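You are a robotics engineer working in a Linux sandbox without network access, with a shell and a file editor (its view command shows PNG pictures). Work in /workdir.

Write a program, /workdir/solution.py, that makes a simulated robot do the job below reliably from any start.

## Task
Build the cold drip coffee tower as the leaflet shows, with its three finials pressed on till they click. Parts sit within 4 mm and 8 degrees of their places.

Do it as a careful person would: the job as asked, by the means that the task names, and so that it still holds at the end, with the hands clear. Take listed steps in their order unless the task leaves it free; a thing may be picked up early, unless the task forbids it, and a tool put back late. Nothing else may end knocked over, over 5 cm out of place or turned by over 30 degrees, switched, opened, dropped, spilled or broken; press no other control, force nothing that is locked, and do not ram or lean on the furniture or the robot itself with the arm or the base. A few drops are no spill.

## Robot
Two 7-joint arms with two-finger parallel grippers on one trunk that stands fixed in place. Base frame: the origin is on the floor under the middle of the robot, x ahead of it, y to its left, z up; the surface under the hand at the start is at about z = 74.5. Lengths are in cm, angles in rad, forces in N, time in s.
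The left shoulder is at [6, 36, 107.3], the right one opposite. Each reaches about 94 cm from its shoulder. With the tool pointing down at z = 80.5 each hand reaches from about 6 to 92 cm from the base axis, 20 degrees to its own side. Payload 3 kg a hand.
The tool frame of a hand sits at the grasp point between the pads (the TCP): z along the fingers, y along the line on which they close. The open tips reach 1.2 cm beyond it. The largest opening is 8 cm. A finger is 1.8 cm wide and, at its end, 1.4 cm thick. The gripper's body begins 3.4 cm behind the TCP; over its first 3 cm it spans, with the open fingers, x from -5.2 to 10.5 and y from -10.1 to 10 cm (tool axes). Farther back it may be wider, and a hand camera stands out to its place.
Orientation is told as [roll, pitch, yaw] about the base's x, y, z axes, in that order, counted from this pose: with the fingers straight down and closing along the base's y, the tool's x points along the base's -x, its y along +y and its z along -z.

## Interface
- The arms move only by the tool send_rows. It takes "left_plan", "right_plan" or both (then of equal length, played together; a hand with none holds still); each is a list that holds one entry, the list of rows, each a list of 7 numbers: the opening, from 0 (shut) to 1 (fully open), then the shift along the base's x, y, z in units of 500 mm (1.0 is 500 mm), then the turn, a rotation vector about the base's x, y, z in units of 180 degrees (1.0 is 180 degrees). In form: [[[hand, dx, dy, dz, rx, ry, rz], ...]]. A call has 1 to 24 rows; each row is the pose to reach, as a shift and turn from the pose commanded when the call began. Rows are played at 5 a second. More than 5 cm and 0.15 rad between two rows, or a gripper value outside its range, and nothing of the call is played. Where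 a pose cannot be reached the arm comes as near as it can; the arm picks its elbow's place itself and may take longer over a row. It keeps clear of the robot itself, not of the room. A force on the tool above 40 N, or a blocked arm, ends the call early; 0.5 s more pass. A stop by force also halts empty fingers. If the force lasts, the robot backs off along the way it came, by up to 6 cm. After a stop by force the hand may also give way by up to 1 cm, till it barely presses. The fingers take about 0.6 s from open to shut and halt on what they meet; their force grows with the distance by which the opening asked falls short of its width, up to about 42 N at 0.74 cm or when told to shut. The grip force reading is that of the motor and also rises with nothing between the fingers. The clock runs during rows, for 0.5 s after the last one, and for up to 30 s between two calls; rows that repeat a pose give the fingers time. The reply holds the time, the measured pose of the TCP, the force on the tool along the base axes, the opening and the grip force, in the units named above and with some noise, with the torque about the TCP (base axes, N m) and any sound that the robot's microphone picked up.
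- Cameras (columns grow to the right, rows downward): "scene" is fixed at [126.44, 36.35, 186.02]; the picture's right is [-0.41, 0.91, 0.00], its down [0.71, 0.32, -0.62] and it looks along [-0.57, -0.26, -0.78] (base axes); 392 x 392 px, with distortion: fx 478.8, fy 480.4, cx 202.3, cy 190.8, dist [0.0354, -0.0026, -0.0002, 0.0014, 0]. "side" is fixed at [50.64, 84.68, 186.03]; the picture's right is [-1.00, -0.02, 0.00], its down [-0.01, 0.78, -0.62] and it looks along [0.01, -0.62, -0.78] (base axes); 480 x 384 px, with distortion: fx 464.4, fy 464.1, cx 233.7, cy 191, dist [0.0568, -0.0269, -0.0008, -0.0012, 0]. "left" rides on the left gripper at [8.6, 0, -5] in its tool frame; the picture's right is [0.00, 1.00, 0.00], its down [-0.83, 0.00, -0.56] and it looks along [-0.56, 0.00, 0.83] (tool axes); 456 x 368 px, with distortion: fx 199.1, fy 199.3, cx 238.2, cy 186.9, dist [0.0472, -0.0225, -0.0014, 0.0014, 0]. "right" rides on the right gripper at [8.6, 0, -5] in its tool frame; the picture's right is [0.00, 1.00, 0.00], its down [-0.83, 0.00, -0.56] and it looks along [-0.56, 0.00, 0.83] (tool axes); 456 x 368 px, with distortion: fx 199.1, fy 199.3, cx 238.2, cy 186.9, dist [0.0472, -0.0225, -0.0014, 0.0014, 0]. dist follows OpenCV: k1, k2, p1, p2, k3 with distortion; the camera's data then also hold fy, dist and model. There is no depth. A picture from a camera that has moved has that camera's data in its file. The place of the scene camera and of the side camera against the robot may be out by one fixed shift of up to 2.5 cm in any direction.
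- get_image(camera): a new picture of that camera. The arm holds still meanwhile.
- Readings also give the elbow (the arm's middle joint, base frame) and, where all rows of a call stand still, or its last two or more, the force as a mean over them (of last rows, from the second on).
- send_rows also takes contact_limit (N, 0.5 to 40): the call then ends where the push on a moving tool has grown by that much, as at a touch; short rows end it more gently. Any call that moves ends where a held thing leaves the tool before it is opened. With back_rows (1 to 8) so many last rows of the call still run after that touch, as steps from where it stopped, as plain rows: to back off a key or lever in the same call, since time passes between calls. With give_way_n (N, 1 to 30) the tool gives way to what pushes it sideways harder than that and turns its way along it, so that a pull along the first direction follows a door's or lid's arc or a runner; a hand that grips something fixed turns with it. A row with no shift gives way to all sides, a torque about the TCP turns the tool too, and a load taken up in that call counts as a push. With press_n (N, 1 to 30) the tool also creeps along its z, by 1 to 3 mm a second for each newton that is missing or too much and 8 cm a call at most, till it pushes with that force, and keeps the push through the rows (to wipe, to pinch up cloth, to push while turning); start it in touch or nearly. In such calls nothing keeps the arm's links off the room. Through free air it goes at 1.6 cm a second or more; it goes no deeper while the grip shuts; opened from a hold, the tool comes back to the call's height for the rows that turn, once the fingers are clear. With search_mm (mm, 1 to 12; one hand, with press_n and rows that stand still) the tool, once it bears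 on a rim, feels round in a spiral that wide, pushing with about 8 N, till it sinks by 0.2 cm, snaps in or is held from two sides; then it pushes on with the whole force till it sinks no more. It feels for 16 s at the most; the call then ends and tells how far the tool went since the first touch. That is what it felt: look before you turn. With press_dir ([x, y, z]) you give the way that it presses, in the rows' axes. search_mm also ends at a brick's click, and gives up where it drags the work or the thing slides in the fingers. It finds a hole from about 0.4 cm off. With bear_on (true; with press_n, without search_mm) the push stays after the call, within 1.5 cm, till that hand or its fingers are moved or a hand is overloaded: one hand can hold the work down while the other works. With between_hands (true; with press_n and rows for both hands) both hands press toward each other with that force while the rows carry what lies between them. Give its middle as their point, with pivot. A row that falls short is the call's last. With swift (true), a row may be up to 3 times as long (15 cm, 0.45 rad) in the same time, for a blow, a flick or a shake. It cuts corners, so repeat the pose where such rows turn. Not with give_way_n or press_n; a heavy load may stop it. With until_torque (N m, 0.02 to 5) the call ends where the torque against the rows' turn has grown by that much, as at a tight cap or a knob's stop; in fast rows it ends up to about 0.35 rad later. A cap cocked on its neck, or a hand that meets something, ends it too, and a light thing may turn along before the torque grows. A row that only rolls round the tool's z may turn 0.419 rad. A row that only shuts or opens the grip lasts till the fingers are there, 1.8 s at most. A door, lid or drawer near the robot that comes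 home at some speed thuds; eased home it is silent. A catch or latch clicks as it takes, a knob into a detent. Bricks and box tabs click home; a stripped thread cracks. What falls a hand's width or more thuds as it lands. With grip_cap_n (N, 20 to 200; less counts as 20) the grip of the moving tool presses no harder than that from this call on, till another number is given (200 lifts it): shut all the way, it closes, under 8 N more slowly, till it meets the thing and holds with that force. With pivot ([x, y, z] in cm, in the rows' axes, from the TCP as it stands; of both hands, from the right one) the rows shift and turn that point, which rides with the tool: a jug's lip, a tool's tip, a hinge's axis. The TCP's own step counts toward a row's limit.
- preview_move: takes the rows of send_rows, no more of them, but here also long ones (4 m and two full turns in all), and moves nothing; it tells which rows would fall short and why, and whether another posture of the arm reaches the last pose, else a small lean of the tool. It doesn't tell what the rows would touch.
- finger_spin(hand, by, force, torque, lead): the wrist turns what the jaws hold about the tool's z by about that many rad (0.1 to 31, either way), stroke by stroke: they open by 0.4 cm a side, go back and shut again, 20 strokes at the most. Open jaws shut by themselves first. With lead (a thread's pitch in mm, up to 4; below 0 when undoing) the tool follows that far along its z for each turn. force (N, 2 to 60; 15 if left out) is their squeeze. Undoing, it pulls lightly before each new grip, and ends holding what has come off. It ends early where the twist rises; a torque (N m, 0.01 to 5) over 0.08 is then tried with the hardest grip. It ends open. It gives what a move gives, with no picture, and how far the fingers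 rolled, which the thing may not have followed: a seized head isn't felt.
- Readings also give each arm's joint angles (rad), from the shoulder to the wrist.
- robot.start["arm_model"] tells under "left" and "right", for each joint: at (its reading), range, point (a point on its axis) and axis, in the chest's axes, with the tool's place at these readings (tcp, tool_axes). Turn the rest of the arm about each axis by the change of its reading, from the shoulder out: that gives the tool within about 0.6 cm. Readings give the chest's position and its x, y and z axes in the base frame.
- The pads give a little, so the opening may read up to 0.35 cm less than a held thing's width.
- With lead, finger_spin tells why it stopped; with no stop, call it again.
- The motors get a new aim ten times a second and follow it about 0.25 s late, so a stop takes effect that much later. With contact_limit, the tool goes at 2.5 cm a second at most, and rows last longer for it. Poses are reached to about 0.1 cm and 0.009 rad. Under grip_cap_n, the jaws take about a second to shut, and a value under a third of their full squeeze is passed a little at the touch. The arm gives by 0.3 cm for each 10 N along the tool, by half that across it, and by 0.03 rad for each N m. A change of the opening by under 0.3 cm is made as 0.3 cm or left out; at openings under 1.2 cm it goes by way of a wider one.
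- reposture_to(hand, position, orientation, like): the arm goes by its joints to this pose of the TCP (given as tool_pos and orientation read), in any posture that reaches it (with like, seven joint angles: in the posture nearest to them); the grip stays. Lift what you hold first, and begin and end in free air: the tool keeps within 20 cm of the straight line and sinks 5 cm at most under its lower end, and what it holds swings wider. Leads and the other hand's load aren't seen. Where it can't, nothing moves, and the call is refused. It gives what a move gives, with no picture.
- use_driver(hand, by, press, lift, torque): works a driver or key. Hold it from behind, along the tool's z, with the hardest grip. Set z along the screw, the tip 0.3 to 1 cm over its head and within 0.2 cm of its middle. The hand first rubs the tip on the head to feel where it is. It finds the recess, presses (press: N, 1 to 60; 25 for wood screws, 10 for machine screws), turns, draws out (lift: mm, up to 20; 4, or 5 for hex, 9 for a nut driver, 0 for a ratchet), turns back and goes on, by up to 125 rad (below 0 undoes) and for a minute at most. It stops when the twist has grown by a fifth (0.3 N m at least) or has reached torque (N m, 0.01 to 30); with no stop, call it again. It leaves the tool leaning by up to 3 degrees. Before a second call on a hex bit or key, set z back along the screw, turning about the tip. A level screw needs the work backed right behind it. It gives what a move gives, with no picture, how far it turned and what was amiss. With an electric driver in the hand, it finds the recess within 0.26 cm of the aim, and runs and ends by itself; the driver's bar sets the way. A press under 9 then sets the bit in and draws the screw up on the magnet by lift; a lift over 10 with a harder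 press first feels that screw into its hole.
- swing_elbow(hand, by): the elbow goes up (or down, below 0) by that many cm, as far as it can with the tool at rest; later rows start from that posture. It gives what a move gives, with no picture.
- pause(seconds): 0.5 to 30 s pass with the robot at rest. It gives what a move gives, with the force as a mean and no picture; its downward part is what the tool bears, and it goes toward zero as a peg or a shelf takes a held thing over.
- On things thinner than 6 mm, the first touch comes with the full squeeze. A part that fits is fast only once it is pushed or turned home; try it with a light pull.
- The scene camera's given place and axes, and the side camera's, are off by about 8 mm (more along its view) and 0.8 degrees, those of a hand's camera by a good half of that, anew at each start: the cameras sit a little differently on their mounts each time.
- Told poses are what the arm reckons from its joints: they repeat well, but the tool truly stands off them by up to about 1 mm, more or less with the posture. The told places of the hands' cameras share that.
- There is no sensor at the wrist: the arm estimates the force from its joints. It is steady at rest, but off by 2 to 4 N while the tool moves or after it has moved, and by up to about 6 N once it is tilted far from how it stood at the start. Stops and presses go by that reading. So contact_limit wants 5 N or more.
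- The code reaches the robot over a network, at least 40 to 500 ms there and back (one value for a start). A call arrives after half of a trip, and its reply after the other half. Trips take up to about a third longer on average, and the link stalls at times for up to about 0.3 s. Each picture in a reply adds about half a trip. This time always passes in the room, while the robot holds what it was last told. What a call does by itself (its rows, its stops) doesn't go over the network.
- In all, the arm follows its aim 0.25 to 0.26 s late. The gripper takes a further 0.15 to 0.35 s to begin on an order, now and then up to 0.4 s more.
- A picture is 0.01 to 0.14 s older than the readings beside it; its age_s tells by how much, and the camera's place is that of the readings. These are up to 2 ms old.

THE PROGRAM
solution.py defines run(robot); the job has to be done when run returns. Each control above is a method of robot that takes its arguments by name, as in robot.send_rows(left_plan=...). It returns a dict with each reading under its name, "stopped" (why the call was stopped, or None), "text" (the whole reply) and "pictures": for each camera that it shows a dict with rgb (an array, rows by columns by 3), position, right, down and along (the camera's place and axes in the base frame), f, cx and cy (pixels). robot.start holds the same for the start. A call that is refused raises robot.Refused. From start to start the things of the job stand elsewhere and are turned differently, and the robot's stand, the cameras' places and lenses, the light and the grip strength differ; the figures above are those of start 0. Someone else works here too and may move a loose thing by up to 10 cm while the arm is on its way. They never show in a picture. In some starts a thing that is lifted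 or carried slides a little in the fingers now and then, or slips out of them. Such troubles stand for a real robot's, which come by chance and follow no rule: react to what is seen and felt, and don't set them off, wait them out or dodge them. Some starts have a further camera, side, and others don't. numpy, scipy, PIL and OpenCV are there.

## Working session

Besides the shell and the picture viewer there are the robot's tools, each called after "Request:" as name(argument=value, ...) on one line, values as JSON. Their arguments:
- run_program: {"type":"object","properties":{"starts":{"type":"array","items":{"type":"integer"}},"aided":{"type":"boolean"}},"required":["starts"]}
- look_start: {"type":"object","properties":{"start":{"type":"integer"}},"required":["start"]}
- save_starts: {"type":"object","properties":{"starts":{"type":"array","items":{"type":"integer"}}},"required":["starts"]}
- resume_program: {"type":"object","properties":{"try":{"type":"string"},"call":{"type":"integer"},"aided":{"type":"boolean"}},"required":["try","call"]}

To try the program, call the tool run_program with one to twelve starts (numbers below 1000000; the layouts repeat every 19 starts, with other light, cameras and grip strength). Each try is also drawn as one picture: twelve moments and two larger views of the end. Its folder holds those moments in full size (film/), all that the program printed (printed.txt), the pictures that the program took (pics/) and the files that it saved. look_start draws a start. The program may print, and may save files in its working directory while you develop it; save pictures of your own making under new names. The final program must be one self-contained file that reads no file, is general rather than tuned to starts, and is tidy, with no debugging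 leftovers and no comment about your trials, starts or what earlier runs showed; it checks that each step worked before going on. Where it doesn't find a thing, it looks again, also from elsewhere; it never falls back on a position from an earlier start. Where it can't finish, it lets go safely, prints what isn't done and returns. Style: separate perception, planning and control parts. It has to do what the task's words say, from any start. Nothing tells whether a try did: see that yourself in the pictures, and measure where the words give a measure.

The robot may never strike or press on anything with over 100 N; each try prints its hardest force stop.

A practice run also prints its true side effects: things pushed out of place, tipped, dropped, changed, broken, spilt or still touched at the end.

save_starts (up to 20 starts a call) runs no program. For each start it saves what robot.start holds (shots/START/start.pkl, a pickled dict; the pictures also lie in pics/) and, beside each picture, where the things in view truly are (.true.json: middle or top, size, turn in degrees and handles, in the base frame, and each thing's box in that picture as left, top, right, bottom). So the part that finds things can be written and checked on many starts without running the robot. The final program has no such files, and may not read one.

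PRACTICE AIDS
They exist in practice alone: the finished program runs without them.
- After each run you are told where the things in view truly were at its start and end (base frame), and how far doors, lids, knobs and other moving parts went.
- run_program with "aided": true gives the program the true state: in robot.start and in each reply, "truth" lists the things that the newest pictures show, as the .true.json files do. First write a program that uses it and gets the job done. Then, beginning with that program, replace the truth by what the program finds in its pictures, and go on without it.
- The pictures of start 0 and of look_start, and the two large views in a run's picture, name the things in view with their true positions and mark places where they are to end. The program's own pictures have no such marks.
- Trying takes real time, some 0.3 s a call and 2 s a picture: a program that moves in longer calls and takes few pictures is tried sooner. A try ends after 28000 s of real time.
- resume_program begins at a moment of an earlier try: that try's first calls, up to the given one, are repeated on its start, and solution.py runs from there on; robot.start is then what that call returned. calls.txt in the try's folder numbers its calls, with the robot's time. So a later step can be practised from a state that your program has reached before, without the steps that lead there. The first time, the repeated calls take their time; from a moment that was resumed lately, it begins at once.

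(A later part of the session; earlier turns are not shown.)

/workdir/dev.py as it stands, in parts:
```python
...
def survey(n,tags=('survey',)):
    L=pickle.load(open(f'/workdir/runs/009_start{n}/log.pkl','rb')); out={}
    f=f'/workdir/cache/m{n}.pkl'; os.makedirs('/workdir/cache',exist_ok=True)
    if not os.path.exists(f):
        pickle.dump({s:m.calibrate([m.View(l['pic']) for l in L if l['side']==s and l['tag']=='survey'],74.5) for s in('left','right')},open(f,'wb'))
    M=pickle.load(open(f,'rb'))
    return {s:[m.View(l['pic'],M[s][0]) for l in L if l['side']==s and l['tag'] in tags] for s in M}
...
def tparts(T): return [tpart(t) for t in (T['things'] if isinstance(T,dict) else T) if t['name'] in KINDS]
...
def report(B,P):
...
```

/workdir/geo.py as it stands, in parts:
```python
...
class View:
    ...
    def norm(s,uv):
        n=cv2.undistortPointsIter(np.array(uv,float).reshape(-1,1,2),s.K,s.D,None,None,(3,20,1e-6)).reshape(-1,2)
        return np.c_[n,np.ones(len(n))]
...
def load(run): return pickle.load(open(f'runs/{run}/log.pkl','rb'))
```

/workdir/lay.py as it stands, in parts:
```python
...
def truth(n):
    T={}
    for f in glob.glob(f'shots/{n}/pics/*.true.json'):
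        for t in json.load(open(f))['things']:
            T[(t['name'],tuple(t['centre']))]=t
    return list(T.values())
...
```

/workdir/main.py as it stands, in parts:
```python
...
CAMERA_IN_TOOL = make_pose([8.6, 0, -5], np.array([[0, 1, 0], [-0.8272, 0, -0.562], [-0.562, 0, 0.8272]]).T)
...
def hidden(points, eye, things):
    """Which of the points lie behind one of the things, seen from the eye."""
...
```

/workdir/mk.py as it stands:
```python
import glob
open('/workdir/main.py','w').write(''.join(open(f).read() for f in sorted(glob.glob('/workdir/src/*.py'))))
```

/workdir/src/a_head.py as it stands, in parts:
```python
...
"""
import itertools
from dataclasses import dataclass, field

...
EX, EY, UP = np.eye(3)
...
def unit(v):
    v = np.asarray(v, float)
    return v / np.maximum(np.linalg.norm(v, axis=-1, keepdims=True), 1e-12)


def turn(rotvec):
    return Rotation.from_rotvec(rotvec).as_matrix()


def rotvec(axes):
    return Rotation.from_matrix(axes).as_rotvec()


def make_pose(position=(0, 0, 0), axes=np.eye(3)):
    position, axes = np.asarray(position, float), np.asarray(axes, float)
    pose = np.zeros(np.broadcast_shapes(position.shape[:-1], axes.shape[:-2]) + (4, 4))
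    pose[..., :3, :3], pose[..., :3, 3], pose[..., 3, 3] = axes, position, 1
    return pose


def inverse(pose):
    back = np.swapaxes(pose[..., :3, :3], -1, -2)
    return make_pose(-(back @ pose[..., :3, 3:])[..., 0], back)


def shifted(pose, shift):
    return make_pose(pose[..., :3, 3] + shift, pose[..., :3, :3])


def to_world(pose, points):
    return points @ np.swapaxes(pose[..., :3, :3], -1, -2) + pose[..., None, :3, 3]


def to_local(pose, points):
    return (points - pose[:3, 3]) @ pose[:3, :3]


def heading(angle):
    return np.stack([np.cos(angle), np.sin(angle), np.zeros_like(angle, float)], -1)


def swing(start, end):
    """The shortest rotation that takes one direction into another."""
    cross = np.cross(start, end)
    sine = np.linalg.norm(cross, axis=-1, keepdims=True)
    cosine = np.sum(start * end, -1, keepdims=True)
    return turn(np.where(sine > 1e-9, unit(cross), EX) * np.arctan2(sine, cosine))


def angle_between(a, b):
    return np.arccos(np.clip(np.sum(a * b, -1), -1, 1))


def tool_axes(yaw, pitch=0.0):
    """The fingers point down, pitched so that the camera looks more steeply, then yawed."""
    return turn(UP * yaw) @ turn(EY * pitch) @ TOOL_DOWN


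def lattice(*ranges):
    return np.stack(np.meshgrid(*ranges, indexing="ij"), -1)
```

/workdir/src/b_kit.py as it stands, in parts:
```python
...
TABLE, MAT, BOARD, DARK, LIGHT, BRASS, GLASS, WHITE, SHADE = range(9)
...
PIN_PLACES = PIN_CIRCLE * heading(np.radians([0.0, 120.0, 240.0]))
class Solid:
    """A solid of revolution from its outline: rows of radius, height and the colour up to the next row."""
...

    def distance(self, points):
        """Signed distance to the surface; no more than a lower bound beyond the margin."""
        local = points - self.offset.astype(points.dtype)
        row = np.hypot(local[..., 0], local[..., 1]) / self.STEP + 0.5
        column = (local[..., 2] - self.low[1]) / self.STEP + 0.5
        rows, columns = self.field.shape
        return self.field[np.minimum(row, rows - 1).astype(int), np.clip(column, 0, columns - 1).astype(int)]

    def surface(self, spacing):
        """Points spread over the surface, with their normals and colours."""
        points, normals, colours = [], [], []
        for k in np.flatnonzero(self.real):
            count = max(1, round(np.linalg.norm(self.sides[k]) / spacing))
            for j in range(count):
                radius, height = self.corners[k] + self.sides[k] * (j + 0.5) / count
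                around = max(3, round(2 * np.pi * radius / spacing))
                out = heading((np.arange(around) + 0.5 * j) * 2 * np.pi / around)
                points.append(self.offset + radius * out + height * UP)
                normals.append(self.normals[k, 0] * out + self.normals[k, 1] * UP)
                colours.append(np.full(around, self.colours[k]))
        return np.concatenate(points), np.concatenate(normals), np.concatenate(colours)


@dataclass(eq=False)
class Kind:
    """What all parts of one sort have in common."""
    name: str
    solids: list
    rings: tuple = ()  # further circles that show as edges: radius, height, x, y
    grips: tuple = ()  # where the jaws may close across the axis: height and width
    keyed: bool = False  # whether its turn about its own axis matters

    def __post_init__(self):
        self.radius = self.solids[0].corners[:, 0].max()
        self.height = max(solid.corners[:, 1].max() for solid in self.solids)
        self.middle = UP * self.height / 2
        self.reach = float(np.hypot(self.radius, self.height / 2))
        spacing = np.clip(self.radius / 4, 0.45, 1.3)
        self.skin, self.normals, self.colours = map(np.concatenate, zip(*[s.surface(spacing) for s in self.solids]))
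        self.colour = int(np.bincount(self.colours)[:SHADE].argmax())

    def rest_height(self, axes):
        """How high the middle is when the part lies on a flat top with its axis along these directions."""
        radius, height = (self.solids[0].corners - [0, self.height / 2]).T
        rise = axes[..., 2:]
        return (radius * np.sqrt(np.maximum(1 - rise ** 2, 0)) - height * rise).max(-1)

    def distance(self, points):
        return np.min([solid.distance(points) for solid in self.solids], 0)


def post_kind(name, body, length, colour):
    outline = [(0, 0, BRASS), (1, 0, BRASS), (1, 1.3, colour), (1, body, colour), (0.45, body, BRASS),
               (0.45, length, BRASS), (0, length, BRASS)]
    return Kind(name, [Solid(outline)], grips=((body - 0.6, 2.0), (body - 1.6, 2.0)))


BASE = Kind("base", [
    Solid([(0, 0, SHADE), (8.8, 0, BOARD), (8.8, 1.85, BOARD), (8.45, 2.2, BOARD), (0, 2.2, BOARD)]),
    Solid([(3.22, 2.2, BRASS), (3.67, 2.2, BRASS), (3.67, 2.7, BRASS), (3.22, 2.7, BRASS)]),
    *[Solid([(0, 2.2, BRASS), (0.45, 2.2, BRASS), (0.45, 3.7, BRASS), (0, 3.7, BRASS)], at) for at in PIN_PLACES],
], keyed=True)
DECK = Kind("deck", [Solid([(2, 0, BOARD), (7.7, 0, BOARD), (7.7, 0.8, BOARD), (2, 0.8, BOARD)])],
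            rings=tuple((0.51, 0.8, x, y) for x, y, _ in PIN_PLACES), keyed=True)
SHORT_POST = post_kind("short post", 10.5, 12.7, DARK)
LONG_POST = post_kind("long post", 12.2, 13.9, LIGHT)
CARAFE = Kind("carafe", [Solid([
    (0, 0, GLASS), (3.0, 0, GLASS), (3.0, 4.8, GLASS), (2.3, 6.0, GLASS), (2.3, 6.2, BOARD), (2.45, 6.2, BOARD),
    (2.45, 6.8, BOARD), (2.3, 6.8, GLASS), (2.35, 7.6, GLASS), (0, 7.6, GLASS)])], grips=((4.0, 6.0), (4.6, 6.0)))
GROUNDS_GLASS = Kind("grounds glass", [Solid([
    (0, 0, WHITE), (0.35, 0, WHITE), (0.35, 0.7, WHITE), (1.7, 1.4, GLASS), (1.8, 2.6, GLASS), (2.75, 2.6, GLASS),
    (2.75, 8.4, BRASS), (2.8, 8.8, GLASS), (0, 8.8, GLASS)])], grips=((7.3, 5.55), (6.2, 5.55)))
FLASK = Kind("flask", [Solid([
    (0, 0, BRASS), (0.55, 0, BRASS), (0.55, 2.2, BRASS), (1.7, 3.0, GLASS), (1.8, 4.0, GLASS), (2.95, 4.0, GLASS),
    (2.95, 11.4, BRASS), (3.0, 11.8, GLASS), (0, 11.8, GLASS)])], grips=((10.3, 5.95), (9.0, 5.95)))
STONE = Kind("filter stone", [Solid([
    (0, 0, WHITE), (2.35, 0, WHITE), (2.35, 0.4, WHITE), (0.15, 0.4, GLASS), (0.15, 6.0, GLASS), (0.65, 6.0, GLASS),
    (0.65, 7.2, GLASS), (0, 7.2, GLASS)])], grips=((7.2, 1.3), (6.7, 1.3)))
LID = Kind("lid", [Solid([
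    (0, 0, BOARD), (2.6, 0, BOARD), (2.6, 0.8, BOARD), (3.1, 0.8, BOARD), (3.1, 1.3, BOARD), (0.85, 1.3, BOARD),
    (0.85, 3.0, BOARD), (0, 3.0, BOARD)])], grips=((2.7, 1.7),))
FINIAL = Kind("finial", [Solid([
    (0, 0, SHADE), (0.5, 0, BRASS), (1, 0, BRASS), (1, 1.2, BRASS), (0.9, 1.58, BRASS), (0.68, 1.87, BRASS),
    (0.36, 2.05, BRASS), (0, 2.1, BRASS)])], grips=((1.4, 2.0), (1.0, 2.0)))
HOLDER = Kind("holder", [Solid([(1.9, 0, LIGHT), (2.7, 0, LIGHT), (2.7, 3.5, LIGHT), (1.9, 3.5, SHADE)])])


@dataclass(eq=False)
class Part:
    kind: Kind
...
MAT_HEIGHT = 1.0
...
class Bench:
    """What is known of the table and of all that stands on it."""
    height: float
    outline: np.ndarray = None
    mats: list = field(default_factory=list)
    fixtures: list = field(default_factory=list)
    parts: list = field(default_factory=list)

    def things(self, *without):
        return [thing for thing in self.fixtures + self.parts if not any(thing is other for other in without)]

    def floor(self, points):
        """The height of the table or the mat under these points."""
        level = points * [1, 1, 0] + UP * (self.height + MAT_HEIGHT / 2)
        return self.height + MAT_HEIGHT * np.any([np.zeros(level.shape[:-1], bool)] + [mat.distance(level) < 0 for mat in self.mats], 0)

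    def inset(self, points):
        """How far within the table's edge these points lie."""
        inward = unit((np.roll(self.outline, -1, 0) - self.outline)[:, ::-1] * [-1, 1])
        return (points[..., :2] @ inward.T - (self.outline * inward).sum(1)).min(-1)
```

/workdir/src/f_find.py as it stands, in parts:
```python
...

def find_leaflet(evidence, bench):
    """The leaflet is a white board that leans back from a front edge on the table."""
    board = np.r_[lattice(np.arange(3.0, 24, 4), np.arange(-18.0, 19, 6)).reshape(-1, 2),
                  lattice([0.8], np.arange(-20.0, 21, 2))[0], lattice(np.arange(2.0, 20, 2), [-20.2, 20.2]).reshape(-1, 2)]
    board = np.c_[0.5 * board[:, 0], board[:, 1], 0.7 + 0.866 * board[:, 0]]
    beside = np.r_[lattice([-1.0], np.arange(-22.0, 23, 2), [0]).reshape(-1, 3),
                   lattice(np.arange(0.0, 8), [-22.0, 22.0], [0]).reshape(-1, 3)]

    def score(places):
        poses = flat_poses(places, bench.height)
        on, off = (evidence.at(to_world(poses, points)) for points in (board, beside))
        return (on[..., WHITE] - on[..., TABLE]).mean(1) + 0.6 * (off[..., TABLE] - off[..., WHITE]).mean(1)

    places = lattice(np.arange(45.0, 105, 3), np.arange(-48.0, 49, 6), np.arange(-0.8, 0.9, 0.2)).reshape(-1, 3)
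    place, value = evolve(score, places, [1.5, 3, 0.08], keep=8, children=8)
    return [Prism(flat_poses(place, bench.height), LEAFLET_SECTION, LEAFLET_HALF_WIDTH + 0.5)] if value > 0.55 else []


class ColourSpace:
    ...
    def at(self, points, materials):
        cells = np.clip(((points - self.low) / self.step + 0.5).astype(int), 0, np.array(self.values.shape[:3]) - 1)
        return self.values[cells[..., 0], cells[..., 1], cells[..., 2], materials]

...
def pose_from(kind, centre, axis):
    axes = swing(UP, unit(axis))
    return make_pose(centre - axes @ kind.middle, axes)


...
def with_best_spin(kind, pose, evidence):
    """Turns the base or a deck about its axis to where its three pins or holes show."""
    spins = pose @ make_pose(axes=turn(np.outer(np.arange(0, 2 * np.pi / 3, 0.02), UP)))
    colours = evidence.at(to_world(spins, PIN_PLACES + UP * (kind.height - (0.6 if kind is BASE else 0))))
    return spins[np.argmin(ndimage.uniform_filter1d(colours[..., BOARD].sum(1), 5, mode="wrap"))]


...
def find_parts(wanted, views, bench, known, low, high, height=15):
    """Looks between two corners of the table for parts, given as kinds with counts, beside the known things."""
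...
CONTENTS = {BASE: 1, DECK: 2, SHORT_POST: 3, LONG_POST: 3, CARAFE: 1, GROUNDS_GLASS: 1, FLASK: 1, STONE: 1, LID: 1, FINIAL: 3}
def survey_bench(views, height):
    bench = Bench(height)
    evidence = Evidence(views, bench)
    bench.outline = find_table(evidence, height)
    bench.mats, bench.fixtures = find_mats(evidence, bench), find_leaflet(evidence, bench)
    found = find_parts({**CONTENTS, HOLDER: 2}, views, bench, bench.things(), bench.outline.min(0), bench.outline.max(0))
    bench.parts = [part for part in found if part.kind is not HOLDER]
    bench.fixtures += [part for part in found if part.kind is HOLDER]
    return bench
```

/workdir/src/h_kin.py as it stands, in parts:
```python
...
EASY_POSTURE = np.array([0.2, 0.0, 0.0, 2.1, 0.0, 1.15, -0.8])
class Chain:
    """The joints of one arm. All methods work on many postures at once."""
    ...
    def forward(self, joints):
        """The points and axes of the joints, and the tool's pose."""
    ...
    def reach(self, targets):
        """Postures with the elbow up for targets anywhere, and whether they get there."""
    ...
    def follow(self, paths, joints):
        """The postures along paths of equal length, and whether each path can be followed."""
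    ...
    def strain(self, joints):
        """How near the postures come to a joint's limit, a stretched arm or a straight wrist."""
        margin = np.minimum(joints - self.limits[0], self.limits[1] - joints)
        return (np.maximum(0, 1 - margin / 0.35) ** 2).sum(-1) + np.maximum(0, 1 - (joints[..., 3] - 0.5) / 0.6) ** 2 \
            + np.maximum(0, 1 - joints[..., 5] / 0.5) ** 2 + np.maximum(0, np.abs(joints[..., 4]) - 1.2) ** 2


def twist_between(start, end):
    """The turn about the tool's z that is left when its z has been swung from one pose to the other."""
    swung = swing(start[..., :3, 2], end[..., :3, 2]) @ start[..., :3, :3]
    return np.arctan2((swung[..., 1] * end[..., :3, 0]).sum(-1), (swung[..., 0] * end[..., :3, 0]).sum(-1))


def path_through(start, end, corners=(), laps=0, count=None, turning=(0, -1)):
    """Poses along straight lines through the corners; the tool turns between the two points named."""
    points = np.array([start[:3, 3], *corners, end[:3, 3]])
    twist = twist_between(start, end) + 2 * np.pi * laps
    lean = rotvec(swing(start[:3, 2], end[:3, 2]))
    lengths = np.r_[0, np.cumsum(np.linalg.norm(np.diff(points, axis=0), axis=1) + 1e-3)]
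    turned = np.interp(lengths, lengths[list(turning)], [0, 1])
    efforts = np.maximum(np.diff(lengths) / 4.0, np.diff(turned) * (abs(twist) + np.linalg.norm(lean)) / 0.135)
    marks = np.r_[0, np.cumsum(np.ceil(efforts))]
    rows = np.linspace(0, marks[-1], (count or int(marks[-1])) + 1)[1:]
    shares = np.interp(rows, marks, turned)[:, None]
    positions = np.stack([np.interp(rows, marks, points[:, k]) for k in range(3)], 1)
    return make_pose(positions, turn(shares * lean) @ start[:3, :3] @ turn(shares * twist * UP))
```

View /workdir/v/a.png

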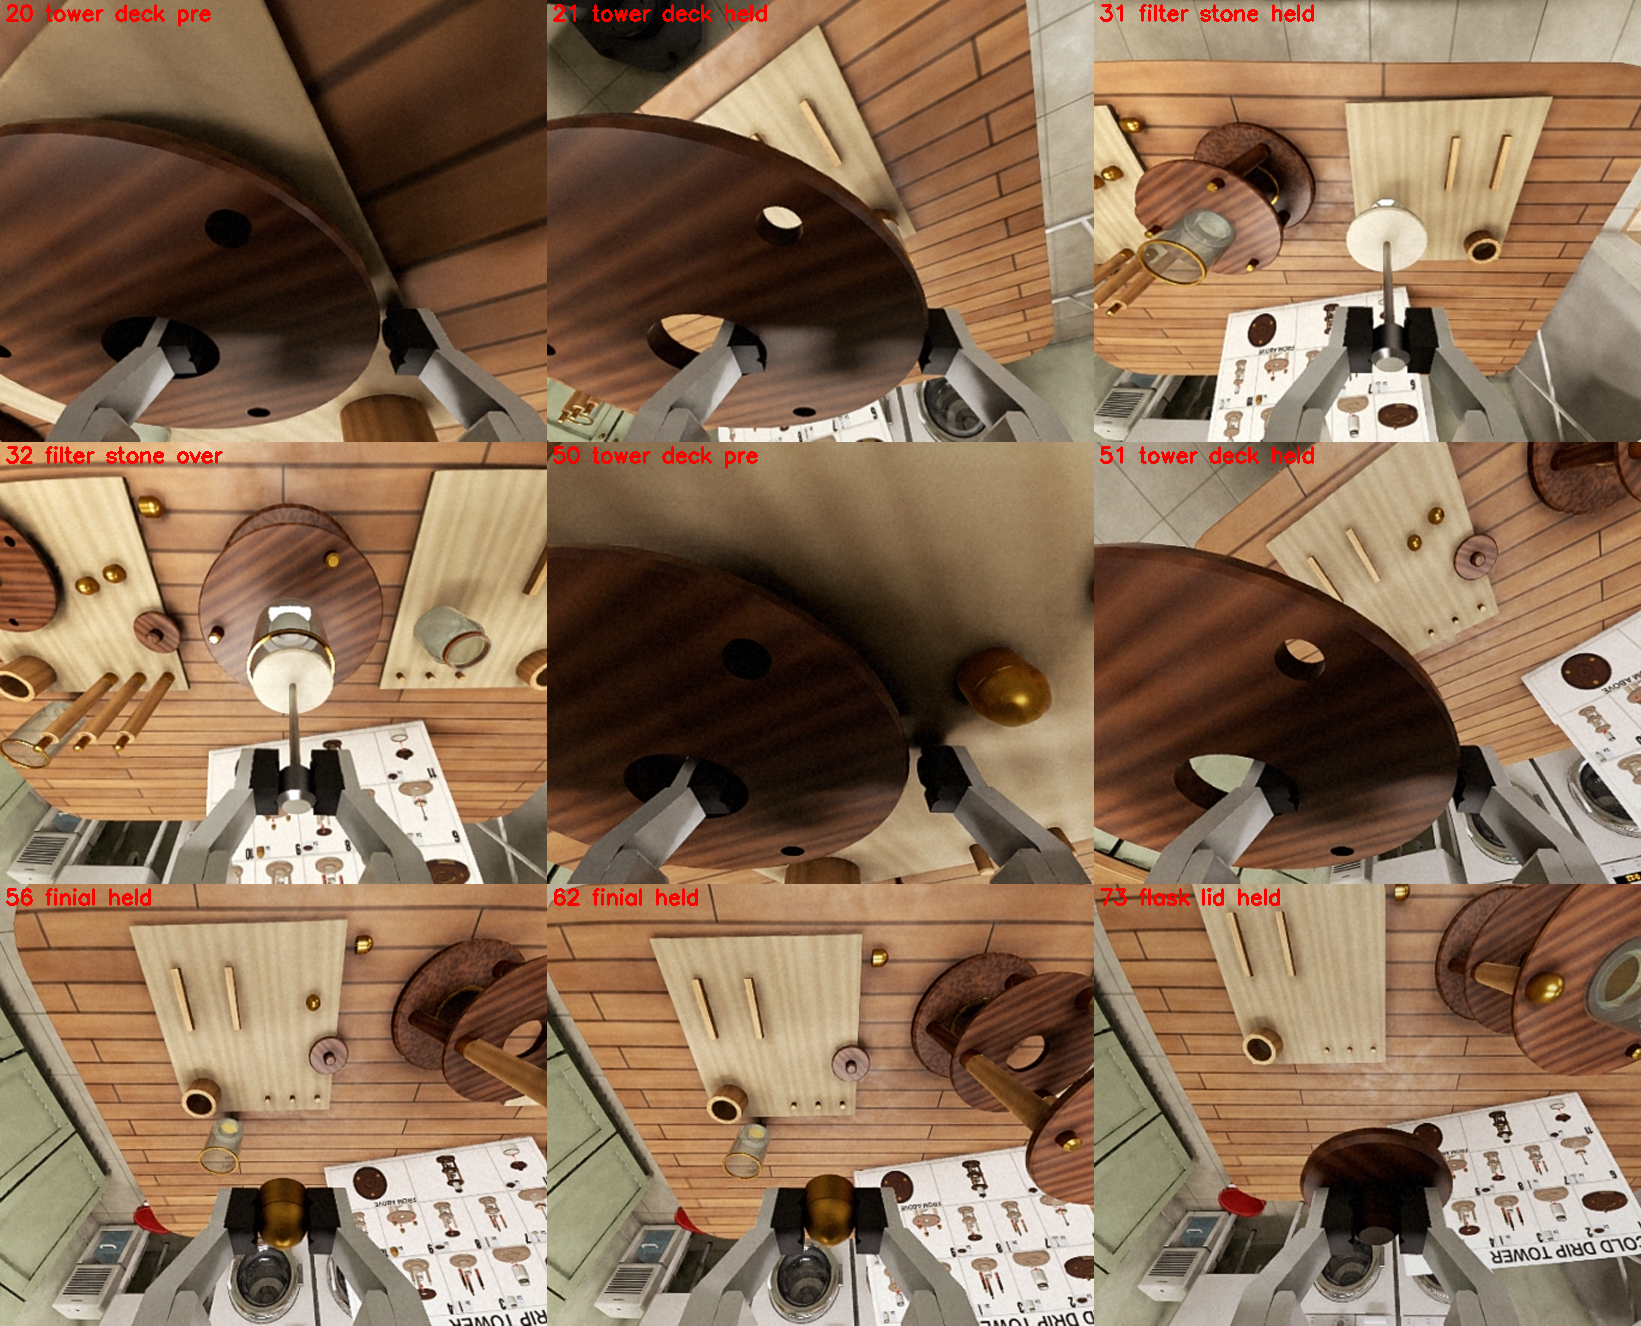

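```bash
cd /workdir && python - <<'E'
p='src/a_head.py'; s=open(p).read()
s=s.replace("import itertools\n","import functools\nimport heapq\nimport itertools\n")
s+='''
'''
s=s.rstrip('\n')+'\n\n\n'
s=s.replace('''def lattice(*ranges):''','''def spun(angles):
    """Poses that turn about their own z axis."""
    return make_pose(axes=turn(np.multiply.outer(angles, UP)))


def lattice(*ranges):''')
open(p,'w').write(s)

p='src/b_kit.py'; s=open(p).read()
i=s.index('    def distance(self, points):\n        """Signed'); j=s.index('    def surface')
s=s[:i]+'''    def distance(self, points):
        """Signed distance to the surface."""
        local = points - self.offset.astype(points.dtype)
        row = np.hypot(local[..., 0], local[..., 1]) / self.STEP
        column = (local[..., 2] - float(self.low[1])) / self.STEP
        rows, columns = self.field.shape
        near_row, near_column = np.minimum(row, rows - 1), np.clip(column, 0, columns - 1)
        beyond = self.STEP * np.hypot(row - near_row, column - near_column)
        return self.field[(near_row + 0.5).astype(int), (near_column + 0.5).astype(int)] + beyond

'''+s[j:]
s=s.replace("grips=((4.0, 6.0), (4.6, 6.0))","grips=((4.6, 6.0), (3.6, 6.0))")
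s=s.replace("grips=((1.4, 2.0), (1.0, 2.0))","grips=((1.4, 2.0), (1.15, 2.0))")
s=s.replace('''(1.9, 3.5, SHADE)])])
''','''(1.9, 3.5, SHADE)])])
PEG = Kind("peg", [Solid([(0, 0, LIGHT), (0.45, 0, LIGHT), (0.45, 1.2, LIGHT), (0, 1.2, LIGHT)])])
BATTENS = Kind("battens", [Solid([(0, -1.2, LIGHT), (6.4, -1.2, LIGHT), (6.4, -0.1, LIGHT), (0, -0.1, LIGHT)])])
STANDS = {SHORT_POST: PEG, LONG_POST: PEG, DECK: BATTENS}  # what a part is supplied on
''')
s=s.replace("PEG = Kind","PEG = Kind").replace('''[Solid([(0, -1.2, LIGHT), (6.4, -1.2, LIGHT), (6.4, -0.1, LIGHT), (0, -0.1, LIGHT)])]''','''[Solid([(0, 0, LIGHT), (6.4, 0, LIGHT), (6.4, 1.1, LIGHT), (0, 1.1, LIGHT)])]''')
s=s.replace('''    outline: np.ndarray = None
    mats: list = field(default_factory=list)
''','''    outline: np.ndarray = None
    bare: np.ndarray = None  # places where the table or a mat was seen to be empty
    mats: list = field(default_factory=list)
    stands: list = field(default_factory=list)
''')
s=s.replace('''    def floor(self, points):''','''    def obstacles(self, *without):
        return self.mats + self.stands + self.things(*without)

    def floor(self, points):''')
s=s.replace('''        return self.height + MAT_HEIGHT * np.any([np.zeros(level.shape[:-1], bool)] + [mat.distance(level) < 0 for mat in self.mats], 0)
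''','''        on_mats = sum((mat.distance(level) < 0 for mat in self.mats), np.zeros(level.shape[:-1]))
        return self.height + MAT_HEIGHT * (on_mats > 0)
''')
s=s.rstrip('\n')+'''


@dataclass(eq=False)
class Seat:
    """A place in the tower."""
    kind: Kind
    place: np.ndarray  # of the part's origin, in the frame of the base
    entry: float = 0.0  # how far the part goes down from where it may first touch
    supports: tuple = ()  # the seats of the parts that guide it
    part: Part = None
    pressed: bool = False


class Tower:
    """The seats in the steps of the leaflet, and the parts that sit in them."""

    def __init__(self, base):
        self.foot = Seat(BASE, 0 * UP, part=base)
        carafe = Seat(CARAFE, 2.2 * UP, 0.5, (self.foot,))
        short_posts = [Seat(SHORT_POST, place + 2.2 * UP, 1.5, (self.foot,)) for place in PIN_PLACES]
        lower_deck = Seat(DECK, 12.7 * UP, 2.2, short_posts)
        glass = Seat(GROUNDS_GLASS, 10.9 * UP, 2.6, (lower_deck,))
        stone = Seat(STONE, 13.9 * UP, 5.8, (glass,))
        long_posts = [Seat(LONG_POST, post.place + 11.3 * UP, 1.4, (post,)) for post in short_posts]
        upper_deck = Seat(DECK, 25.7 * UP, 1.7, long_posts)
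        finials = [Seat(FINIAL, post.place + 13.15 * UP, 0.75, (post,)) for post in long_posts]
        flask = Seat(FLASK, 22.5 * UP, 4.0, (upper_deck,))
        lid = Seat(LID, 33.5 * UP, 0.8, (flask,))
        self.steps = [[carafe], short_posts, [lower_deck], [glass], [stone], long_posts, [upper_deck], finials,
                      [flask], [lid]]
        self.seats = [self.foot, *itertools.chain(*self.steps)]

    def parts(self):
        return [seat.part for seat in self.seats if seat.part]

    def ideal(self, seat):
        return self.foot.part.pose @ make_pose(seat.place)

    def goal(self, seat):
        """Where a part belongs, given how the parts that guide it sit."""
        guides = [other for other in seat.supports if other.part]
        offsets = [other.part.pose[:3, 3] - self.ideal(other)[:3, 3] for other in guides] or [0 * UP]
        return shifted(self.ideal(seat), np.mean(offsets, 0) * [1, 1, 0])

    def distance(self, points):
        """How far these points lie from the tower's axis."""
        return np.linalg.norm((points - self.foot.part.centre)[..., :2], axis=-1)


'''
open(p,'w').write(s)

p='src/f_find.py'; s=open(p).read()
s=s.replace('''def find_leaflet(''','''def find_bare(evidence, bench):
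    """Places with some flat and empty table or mat around them."""
    low, high = bench.outline.min(0), bench.outline.max(0)
    grid = lattice(np.arange(low[0], high[0]), np.arange(low[1], high[1]), [0.0])[:, :, 0]
    grid[..., 2] = bench.floor(grid)
    colours = evidence.at(grid)
    empty = ndimage.minimum_filter(ndimage.uniform_filter(colours[..., TABLE] + colours[..., MAT], 3), 5) > 0.55
    flat = ndimage.maximum_filter(grid[..., 2], 7) == ndimage.minimum_filter(grid[..., 2], 7)
    return grid[::2, ::2][(empty & flat & (bench.inset(grid) > 7))[::2, ::2]]


def find_leaflet(''')
s=s.replace('''    found = find_parts({**CONTENTS, HOLDER''','''    bench.bare = find_bare(evidence, bench)
    found = find_parts({**CONTENTS, HOLDER''')
s=s.replace("spins = pose @ make_pose(axes=turn(np.outer(np.arange(0, 2 * np.pi / 3, 0.02), UP)))","spins = pose @ spun(np.arange(0, 2 * np.pi / 3, 0.02))")
open(p,'w').write(s.rstrip('\n')+'\n\n\n')
E
cat > src/i_clear.py <<'E'
# ---- Keeping clear -------------------------------------------------------------------

FAR = 3.0  # gaps wider than this are all the same


def spheres(xs, ys, depths, radius):
    """A block of spheres in the tool's frame: x, y, z and radius. Depths count back from the TCP."""
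    return lattice(xs, ys, -np.array(depths), [radius]).reshape(-1, 4)


HAND_BODY = np.concatenate([
    spheres([-1.0, 1.0], np.linspace(-9.3, 9.3, 12), [4.4], 1.35),  # palm
    spheres([-1.1, 1.1], np.linspace(-8.3, 8.3, 6), [7.8], 2.6),
    spheres([0.0], [-8.5, 8.5], [11.0], 3.6),  # cable
    spheres([-3.9], [-2.4, 0, 2.4], [5.4, 7.0], 1.8),  # box opposite the camera
    spheres([9.0], [-0.9, 0.9], [6.5], 2.5),  # camera
    spheres([5.5], [0.0], [8.2], 2.0),
    np.c_[5.5 * heading(np.arange(8) * np.pi / 4) - 13.5 * UP, np.full(8, 3.6)],  # flange
    spheres([0.0], [0.0], [20.7], 6.5),
])


def finger_spheres(gap):
    return np.concatenate([block for side in (-1, 1) for block in (
        spheres([-0.7, 0, 0.7], side * (gap / 2 + np.array([0.2, 1.25])), [-1.0, -0.3, 0.4], 0.3),
        spheres([0.0], side * (gap / 2 + np.array([0.95, 1.3])), [1.3], 0.95),
        spheres([0.0], side * (gap / 2 + np.array([0.95, 1.8])), [2.6], 0.95))])


def hand_spheres(gap, load=None):
    """The hand at an opening, and the part in it."""
    blocks = [HAND_BODY, finger_spheres(gap)]
    if load:
        skin = load.kind.skin[::1 + len(load.kind.skin) // 90]
        blocks.append(np.c_[to_world(load.pose, skin), np.zeros(len(skin))])
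    return np.concatenate(blocks)


def gaps_to(points, radii, things, table_z):
    """For each set of spheres, its gap to the table and to each thing."""
    points, radii = points.astype(np.float32), np.asarray(radii, np.float32)
    low, high = (points - radii[:, None]).min(1), (points + radii[:, None]).max(1)
    gaps = np.full((len(points), 1 + len(things)), FAR)
    gaps[:, 0] = low[:, 2] - table_z
    for k, thing in enumerate(things, 1):
        near = np.linalg.norm(np.clip(thing.centre, low, high) - thing.centre, axis=1) < thing.reach + FAR
        if near.any():
            gaps[near, k] = (thing.distance(points[near]) - radii).min(1)
    return np.minimum(gaps, FAR)


def hand_gaps(tools, hand, things, table_z):
    return gaps_to(to_world(tools, hand[:, :3]), hand[:, 3], things, table_z)


def arm_gaps(chain, joints, things, table_z):
    """How far the forearm stays from all things, and from the robot's own trunk."""
    points = chain.forward(joints)[0]
    forearm = points[:, 4:5] + np.array([[0], [0.25], [0.5], [1]]) * (points[:, 3:4] - points[:, 4:5])
    trunk = np.hypot(np.maximum(points[:, 4, 0] - 8, 0), np.maximum(np.abs(points[:, 4, 1]) - 12, 0)) - 10
    return np.minimum(gaps_to(forearm, [7.5, 7, 7, 7.5], things, table_z).min(1), trunk)


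def posture_costs(chain, tools, things, table_z):
    """How awkward it is for an arm to reach each pose; infinite where it can't."""
    if not len(tools):
        return np.zeros(0)
    joints, able = chain.reach(tools)
    gaps = arm_gaps(chain, joints, things, table_z)
    across = np.maximum(0, -np.sign(chain.shoulder[1]) * tools[:, 1, 3])
    costs = 1.5 * chain.strain(joints) + 2 * np.exp(-gaps) + 0.03 * across + 0.03 * (joints[:, 6] - EASY_POSTURE[6]) ** 2
    return np.where(able & (gaps > 0) & (across < 26), costs, np.inf)


# ---- Paths ---------------------------------------------------------------------------

RISES = (0, 4, 9, 15, 22, 31)
CEILING = 134.0


def path_shapes(start, end, home):
    """Corners for paths that go up, across and down, straight or bent towards the arm's home."""
    for up, down in itertools.product(RISES, RISES):
        first, last = start + up * UP, end + down * UP
        slope = abs(first[2] - last[2])
        if max(first[2], last[2]) < max(CEILING, start[2] + 1, end[2] + 1) and (slope < 7 or 0 in (up, down) or up == 4):
            yield [first, last]
            if np.linalg.norm((first - last)[:2]) > 15:
                middle = 0.35 * (first + last) + 0.3 * home
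                yield [first, np.r_[middle[:2], max(first[2], last[2])], last]


def routes(chain, joints, start, end, hand, things, table_z, then=None):
    """Paths that keep the hand and the arm clear and from which the arm can go on, the best first."""
    home = chain.shoulder * [0, 0.7, 1] + 45 * EX
    twist = twist_between(start, end)
    shapes = [(corners, laps) for corners in path_shapes(start[:3, 3], end[:3, 3], home)
              for laps in ((0, -np.sign(twist)) if abs(twist) > 0.5 else (0,))]
    rough = np.array([path_through(start, end, corners, laps, 20) for corners, laps in shapes])
    onward = path_through(end, end if then is None else then, count=2)
    tracks, able = chain.follow(np.concatenate([rough, np.broadcast_to(onward, (len(rough), 2, 4, 4))], 1), joints)
    able &= arm_gaps(chain, tracks.reshape(-1, 7), things, table_z).reshape(len(rough), -1).min(1) > -0.5
    strains = chain.strain(tracks)
    paths = {k: path_through(start, end, *shapes[k]) for k in np.flatnonzero(able)}
    queue = sorted((len(path) + 5 * strains[k].max() + 10 * strains[k, -1], k, False) for k, path in paths.items())
    at_ends = hand_gaps(np.array([start, end]), hand, things, table_z)
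    while queue:
        cost, k, rated = heapq.heappop(queue)
        if rated:
            yield paths[k]
            continue
        dense = path_through(start, end, *shapes[k], 2 * len(paths[k]))
        gaps = hand_gaps(dense, hand, things, table_z)
        away = [np.linalg.norm(dense[:, :3, 3] - pose[:3, 3], axis=1)[:, None] for pose in (start, end)]
        wanted = np.minimum(FAR, np.minimum(at_ends[0] + 0.25 * away[0], at_ends[1] + 0.25 * away[1]))
        if (gaps > np.minimum(wanted - 0.4, 0.4)).all():
            heapq.heappush(queue, (cost + 4 * (np.maximum(wanted - gaps, 0).max(1) ** 2).sum(), k, True))


# ---- Places to look from ---------------------------------------------------------------

def viewpoints(chain, axes, targets, hand, load, things, table_z, count, earlier=()):
    """Tool poses with these axes from which the camera sees the targets well and from different sides."""
    camera, centre = axes @ CAMERA_IN_TOOL[:3, :3], targets.mean(0)
    rays = unit(lattice(np.linspace(-0.6, 0.6, 5), [-0.6, -0.35, -0.1, 0.12], [1.0]).reshape(-1, 3)) @ camera.T
    eyes = (centre - np.multiply.outer([12.0, 15, 18, 22, 26, 31, 37], rays)).reshape(-1, 3)
    tools = make_pose(eyes - axes @ CAMERA_IN_TOOL[:3, 3], axes)
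    free = hand_gaps(tools, hand, things, table_z).min(1) > 2
    eyes, tools = eyes[free], tools[free]
    costs = posture_costs(chain, tools, things, table_z)
    values = np.zeros(len(eyes))
    for k in np.flatnonzero(costs < 6):
        local = (targets - eyes[k]) @ camera
        across, down = local[:, :2].T / np.maximum(local[:, 2], 0.1)
        screens = things + ([Part(load.kind, tools[k] @ load.pose)] if load else [])
        shown = (np.abs(across) < 1.05) & (down > -0.86) & (down < 0.27) & ~hidden(targets, eyes[k], screens)
        values[k] = shown.mean() ** 1.5 / np.linalg.norm(eyes[k] - centre) / (1 + 0.2 * costs[k])
    chosen, used = [], list(earlier)
    while len(chosen) < count and values.any():
        parallax = [angle_between(unit(eyes - centre), unit(eye - centre)) for eye in used]
        best = np.argmax(values * np.min([np.full(len(eyes), 0.75)] + parallax, 0))
        chosen.append(tools[best])
        used.append(eyes[best])
        values[best] = 0
    return chosen


E
cat > src/j_plan.py <<'E'
# ---- Grips and moves -----------------------------------------------------------------

DECK_SPAN = 5.8  # from the hole in a deck's middle to its rim


def open_gap(kind):
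    """The opening with which the hand comes to a part and leaves it."""
    return 7.2 if kind is DECK else min(8.0, kind.grips[0][1] + 2.0)


def grip_width(kind):
    return DECK_SPAN if kind is DECK else kind.grips[0][1]


@functools.lru_cache(maxsize=None)
def grips_of(kind):
    """The ways to hold a part, as poses of the tool in the part's frame, and their costs."""
    if kind is DECK:
        grips = [make_pose(4.85 * heading(np.pi / 3) + height * UP, tool_axes(np.pi / 3 + quarter))
                 for height in (0.65, 1.35) for quarter in (-np.pi / 2, np.pi / 2)]
        return np.array(grips), np.array([0, 0, 1, 1.0])
    grips, costs = [], []
    for (rank, (height, width)), slant, back in itertools.product(enumerate(kind.grips), range(-165, 181, 15), (0, 0.45, 0.7)):
        axes = tool_axes(0, np.radians(slant))
        grip = make_pose(height * UP - back * axes[:, 2], axes)
        hand = np.concatenate([HAND_BODY, finger_spheres(width + 0.3), finger_spheres(open_gap(kind))])
        skin = to_local(grip, kind.skin)
        on_palm = (np.abs(skin[:, 0]) < 2.2) & (skin[:, 2] < -3.15)
        if (kind.distance(to_world(grip, hand[:, :3])) - hand[:, 3]).min() > -0.12 and not on_palm.any():
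            grips.append(grip)
            costs.append(0.3 * rank + 0.8 * back + 0.3 * (slant != 0))
    return np.array(grips), np.array(costs)


def spins_of(kind, pose):
    """The poses in which a part takes up the same space as in this one."""
    if kind.keyed:
        return pose @ spun(np.arange(3) * 2 * np.pi / 3)
    level = np.arctan2(pose[2, 1], pose[2, 0]) if abs(pose[2, 2]) < 0.999 else -np.arctan2(pose[1, 0], pose[0, 0])
    return pose @ spun(level + np.arange(24) * np.pi / 12)


def rate_grips(kind, grips, pose, things, table_z, chains):
    """The tool's pose for each grip and spin of a part, and its cost for each arm."""
    tools = spins_of(kind, pose) @ grips[:, None]
    flat, hand = tools.reshape(-1, 4, 4), hand_spheres(open_gap(kind))
    lean = angle_between(flat[:, :3, 2], -UP)
    chosen = np.flatnonzero(lean < 1.65)
    chosen = chosen[hand_gaps(flat[chosen], hand, [], table_z)[:, 0] > 0]
    gaps = hand_gaps(flat[chosen], hand, things, table_z)
    chosen, gaps = chosen[gaps.min(1) > 0], gaps[gaps.min(1) > 0]
    plain = 0.8 * lean[chosen] + 0.6 * lean[chosen] ** 2 + (1.5 * np.exp(-gaps / 0.4) + 0.5 * np.exp(-gaps)).sum(1)
    costs = np.full((len(chains), len(flat)), np.inf)
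    for row, chain in zip(costs, chains):
        row[chosen] = plain + posture_costs(chain, flat[chosen], things, table_z)
    return tools, costs.reshape(len(chains), *tools.shape[:2])


def retreat_of(kind, grip):
    """How far the hand has to draw back from a grip till the fingertips are well clear of the part."""
    return 3.2 - min(to_local(grip, kind.skin)[:, 2].min(), 0)


def drawn_back(tool, distance):
    return shifted(tool, -distance * tool[:3, 2])


@dataclass
class Move:
    """One pick and place."""
    cost: float = np.inf
    arm: int = 0
    take: np.ndarray = None  # the tool's pose at the pick
    goal: np.ndarray = None  # the part's pose at the end
    seat: Seat = None  # None where the part is only put by


class Planner:
    """Finds the moves that bring a part into the tower, among the things that stand round it."""

    FAIR_COST = 9.0

    def __init__(self, part, seats, tower, bench, chains, favour, coming=()):
        """The favour is a cost for each arm; the things that are coming will stand there when the part goes in."""
        self.part, self.tower, self.bench, self.chains = part, tower, bench, chains
        self.things = bench.obstacles(part)
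        self.grips, self.grip_costs = grips_of(part.kind)
        self.later = self.things + list(coming)
        self.tools, self.takes = self.rate(part.pose, self.things)
        self.takes = self.takes + self.grip_costs[:, None] + np.asarray(favour)[:, None, None]
        self.puts = {seat: self.rate(tower.goal(seat), self.later)[1].min(2) for seat in seats}

    def rate(self, pose, things):
        return rate_grips(self.part.kind, self.grips, pose, things, self.bench.height, self.chains)

    def move_to(self, goal, puts, seat=None):
        """The cheapest way to a goal, given what each grip costs there."""
        totals = self.takes + puts[..., None]
        arm, grip, spin = np.unravel_index(np.argmin(totals), totals.shape)
        return Move(totals[arm, grip, spin], arm, self.tools[grip, spin], goal, seat)

    def direct(self):
        moves = [self.move_to(self.tower.goal(seat), puts, seat) for seat, puts in self.puts.items()]
        return min(moves, key=lambda move: move.cost)

    def onward_cost(self, pose):
        """What it will cost to bring the part into the tower from a pose."""
        takes = self.rate(pose, self.later)[1].min(2) + self.grip_costs
        return min((takes + puts).min() for puts in self.puts.values())

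    def free_spots(self, count):
        """Bare places within easy reach, with room for the hand, not far from the part."""
        bare = self.bench.bare[self.tower.distance(self.bench.bare) > 20]
        room = np.full(len(bare), 14.0)
        for thing in self.bench.stands + self.bench.things(self.part):
            room = np.minimum(room, np.min([thing.distance(bare + UP * height) + spare
                                            for height, spare in ((1, 4), (6, 0), (12, 0))], 0))
        stretch = np.abs(np.hypot(bare[:, 0] - 6, np.abs(bare[:, 1]) - 36) - 47)
        values = room - 0.25 * np.maximum(stretch - 10, 0) - 0.07 * np.linalg.norm(bare - self.part.centre, axis=1)
        values[room < self.part.reach + 5] = -np.inf
        for _ in range(count):
            if len(bare) and np.isfinite(values.max()):
                spot = bare[np.argmax(values)]
                values[np.linalg.norm(bare - spot, axis=1) < 14] = -np.inf
                yield spot

    def rest_poses(self, spot):
        """How the part may be let go at a spot: the pose, the pose it will settle in, and a cost."""
        kind, headings = self.part.kind, heading(np.arange(8) * np.pi / 4)
        choices = [] if kind in (GROUNDS_GLASS, FLASK) else [(UP, UP, 0)]
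        if kind in (GROUNDS_GLASS, FLASK, FINIAL, SHORT_POST, LONG_POST):
            choices += [(level, level, 1) for level in headings]
        if kind is FINIAL:
            choices += [(unit(level - 0.3 * UP), level, 2) for level in headings]
            choices += [(unit(UP + 0.3 * level), UP, 1.5) for level in headings]
        for axis, settled, cost in choices:
            yield *[pose_from(kind, spot + kind.rest_height(a) * UP, a) for a in (axis, settled)], cost

    def by_way_of_a_rest(self):
        """The move to a place from which the part goes in more easily; the cost includes going on from there."""
        best = Move()
        for spot in self.free_spots(4):
            for pose, settled, cost in self.rest_poses(spot):
                move = self.move_to(pose, self.rate(pose, self.things)[1].min(2))
                if move.cost + cost < best.cost:
                    move.cost += cost + min(self.onward_cost(settled), 30)
                    best = min(best, move, key=lambda move: move.cost)
                if best.cost < 1.3 * self.FAIR_COST:
                    return best
            if best.cost < 2 * self.FAIR_COST:
                break
        return best

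    def best(self):
        move = self.direct()
        if move.cost < self.FAIR_COST or not np.isfinite(self.takes).any():
            return move
        return min(move, self.by_way_of_a_rest(), key=lambda move: move.cost)


def placements(load, goal, tool, chain, things, table_z):
    """The tool poses that bring a held part to a goal, the best first."""
    tools, costs = rate_grips(load.kind, inverse(load.pose)[None], goal, things, table_z, [chain])
    tools, costs = tools[0], costs[0, 0] + 0.1 * np.abs(twist_between(tool, tools[0]))
    return [tools[k] for k in np.argsort(costs) if np.isfinite(costs[k])]


def aligned(load, goal, tool):
    """The tool pose nearest to the given one that puts the held part at the goal."""
    axes = swing((tool @ load.pose)[:3, 2], goal[:3, 2]) @ (tool @ load.pose)[:3, :3]
    if load.kind.keyed:
        axes = max(spins_of(load.kind, goal)[:, :3, :3], key=lambda other: np.trace(other.T @ axes))
    return make_pose(goal[:3, 3], axes) @ inverse(load.pose)


E
python - <<'E'
p='/workdir/src/h_kin.py'; s=open(p).read()
i=s.index('def path_through')
s=s[:i]+'''def path_through(start, end, corners=(), laps=0, count=None, stride=4.0):
    """Poses along straight lines through the corners; the tool turns between the first corner and the last."""
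    points = np.array([start[:3, 3], *corners, end[:3, 3]])
    twist = twist_between(start, end) + 2 * np.pi * laps
    lean = rotvec(swing(start[:3, 2], end[:3, 2]))
    lengths = np.r_[0, np.cumsum(np.linalg.norm(np.diff(points, axis=0), axis=1) + 1e-3)]
    turned = np.interp(lengths, lengths[[1, -2] if len(corners) else [0, -1]], [0, 1])
    efforts = np.maximum(np.diff(lengths) / stride, np.diff(turned) * (abs(twist) + np.linalg.norm(lean)) / 0.13)
    marks = np.r_[0, np.cumsum(np.ceil(efforts))]
    rows = np.linspace(0, marks[-1], (count or int(marks[-1])) + 1)[1:]
    shares = np.interp(rows, marks, turned)[:, None]
    positions = np.stack([np.interp(rows, marks, points[:, k]) for k in range(3)], 1)
    return make_pose(positions, turn(shares * lean) @ start[:3, :3] @ turn(shares * twist * UP))


'''
open(p,'w').write(s)
E
python mk.py && cat > t17.py <<'E'
from dev import *
import time,sys
def bench(n):
    f=f'cache/b{n}.pkl'
    if not os.path.exists(f):
        S=survey(n);B=m.survey_bench(S['left']+S['right'],74.5)
        names={k:getattr(m,k) for k in dir(m) if isinstance(getattr(m,k),m.Kind)}
        for p in B.parts+B.fixtures:
            if isinstance(p,m.Part): p.kind=[k for k in names if names[k] is p.kind][0]
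        pickle.dump(B,open(f,'wb'))
    B=pickle.load(open(f,'rb'))
    for p in B.parts+B.fixtures:
        if isinstance(p,m.Part): p.kind=getattr(m,p.kind)
    return B
def chains(n):
    st=pickle.load(open(f'shots/{n}/start.pkl','rb'))
    return [m.Chain(st['arm_model'][s],m.make_pose(st['chest position'],np.array(st['chest axes']).T)) for s in('left','right')]
def desc(mv,p):
    if not np.isfinite(mv.cost): return 'NONE'
    g=m.inverse(p.pose)@mv.take
    return f"{'LR'[mv.arm]} c{mv.cost:.1f} lean{np.degrees(m.angle_between(mv.take[:3,2],-m.UP)):.0f} sl{np.degrees(m.angle_between(g[:3,2],-m.UP)):.0f}"+('' if mv.seat else f' REST{mv.goal[:3,3]} ax{mv.goal[:3,2]}')
if __name__=='__main__':
  for k in m.CONTENTS:
    if k is not m.BASE: print(k.name,len(m.grips_of(k)[0]),end='; ')
  print()
  for n in map(int,sys.argv[1:]):
    B=bench(n);C=chains(n);T=m.Tower([p for p in B.parts if p.kind is m.BASE][0]);print('start',n,len(B.bare))
    for p in B.parts:
        if p.kind in(m.SHORT_POST,m.LONG_POST,m.DECK,m.LID) or (p.kind is m.FINIAL and p.axis[2]>.9): p.pose=m.pose_from(p.kind,p.centre,m.UP) if not p.kind.keyed else p.pose
    for step in T.steps:
        for _ in step:
            free=[s for s in step if not s.part]
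            p=max([p for p in B.parts if p.kind is step[0].kind and p not in T.parts()],key=lambda p:p.centre[1])
            t=time.time();mv=m.Planner(p,free,T,B,C,[0,0]).best()
            if mv.cost>5 or p.axis[2]<.9 or time.time()-t>2: print('  ',p.kind.name,p.centre,p.axis,desc(mv,p),'%.1fs'%(time.time()-t),flush=True)
            s=mv.seat or free[0]; p.pose=T.goal(s); s.part=p
E
OMP_NUM_THREADS=1 python t17.py 3 8 9 15
```

```text
deck 4; short post 91; long post 93; carafe 54; grounds glass 74; flask 59; filter stone 102; lid 41; finial 144; 
start 3 611
   grounds glass [75.22 42.23 77.67] [0.73 0.19 0.66] L c2.8 lean19 sl30 0.4s
   flask [ 82.11 -38.09  77.41] [1.   0.02 0.03] R c7.0 lean2 sl90 0.2s
start 8 626
   grounds glass [58.71 38.13 77.85] [0.73 0.15 0.67] L c2.8 lean26 sl30 0.3s
   finial [36.1  -6.56 75.57] [ 0.04  0.04 -1.  ] NONE 0.8s
   finial [ 29.19 -10.77  76.46] [0. 0. 1.] R c5.3 lean15 sl15 0.6s
start 9 682
   grounds glass [60.81 28.14 77.3 ] [ 0.36 -0.93 -0.02] L c9.2 lean1 sl90 REST[46.6 21.  78.3] ax[1. 0. 0.] 0.5s
   finial [ 39.59 -17.21  76.48] [0. 0. 1.] R c5.2 lean0 sl0 1.2s
   flask [ 47.95 -25.25  78.79] [-0.29  0.94  0.21] R c4.2 lean18 sl60 0.3s
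start 15 636Traceback (most recent call last):
  File "/workdir/t17.py", line 33, in <module>
    p=max([p for p in B.parts if p.kind is step[0].kind and p not in T.parts()],key=lambda p:p.centre[1])
ValueError: max() iterable argument is empty
```

```bash
cd /workdir && OMP_NUM_THREADS=1 python - <<'E'
from t17 import *
B=bench(15);print(report(B,tparts(truth(15))))
for p in B.parts: print(p.kind.name,p.centre,p.axis,round(p.score,2))
E
```

```text
bae:75 dek:83 80 sht:65 62 53 lot:73 70 66 cae:52/0.4 grs:MISSING flk:52 fie:70 lid:80/0.3 fil:82/t7 82 77/0.4/t8 hor:56 39 
deck [ 46.49 -24.23  77.  ] [-0.   -0.01  1.  ] 0.83
deck [49.23 43.64 77.1 ] [-0.01 -0.01  1.  ] 0.8
base [52.48  9.26 76.27] [-0.   -0.01  1.  ] 0.75
long post [ 63.   -17.04  82.41] [-0.  0.  1.] 0.73
long post [62.93 -7.98 82.43] [-0.    0.01  1.  ] 0.7
long post [ 62.99 -12.51  82.45] [-0.  0.  1.] 0.66
short post [64.33 26.11 81.94] [-0. -0.  1.] 0.65
short post [65.1  35.05 81.92] [-0.01  0.    1.  ] 0.62
short post [64.69 30.6  81.89] [-0.  0.  1.] 0.53
carafe [56.3  29.79 79.66] [-0.01 -0.01  1.  ] 0.52
flask [ 63.27 -35.43  80.41] [0. 0. 1.] 0.52
lid [ 54.45 -10.51  76.7 ] [-0.05  0.05  1.  ] 0.8
filter stone [39.83 29.98 79.23] [-0.    0.01  1.  ] 0.7
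finial [ 44.37 -14.12  76.43] [0.08 0.1  0.99] 0.82
finial [44.95 -9.82 76.36] [0.03 0.03 1.  ] 0.82
finial [58.33 -3.21 75.79] [-0.13  0.06  0.99] 0.77
```

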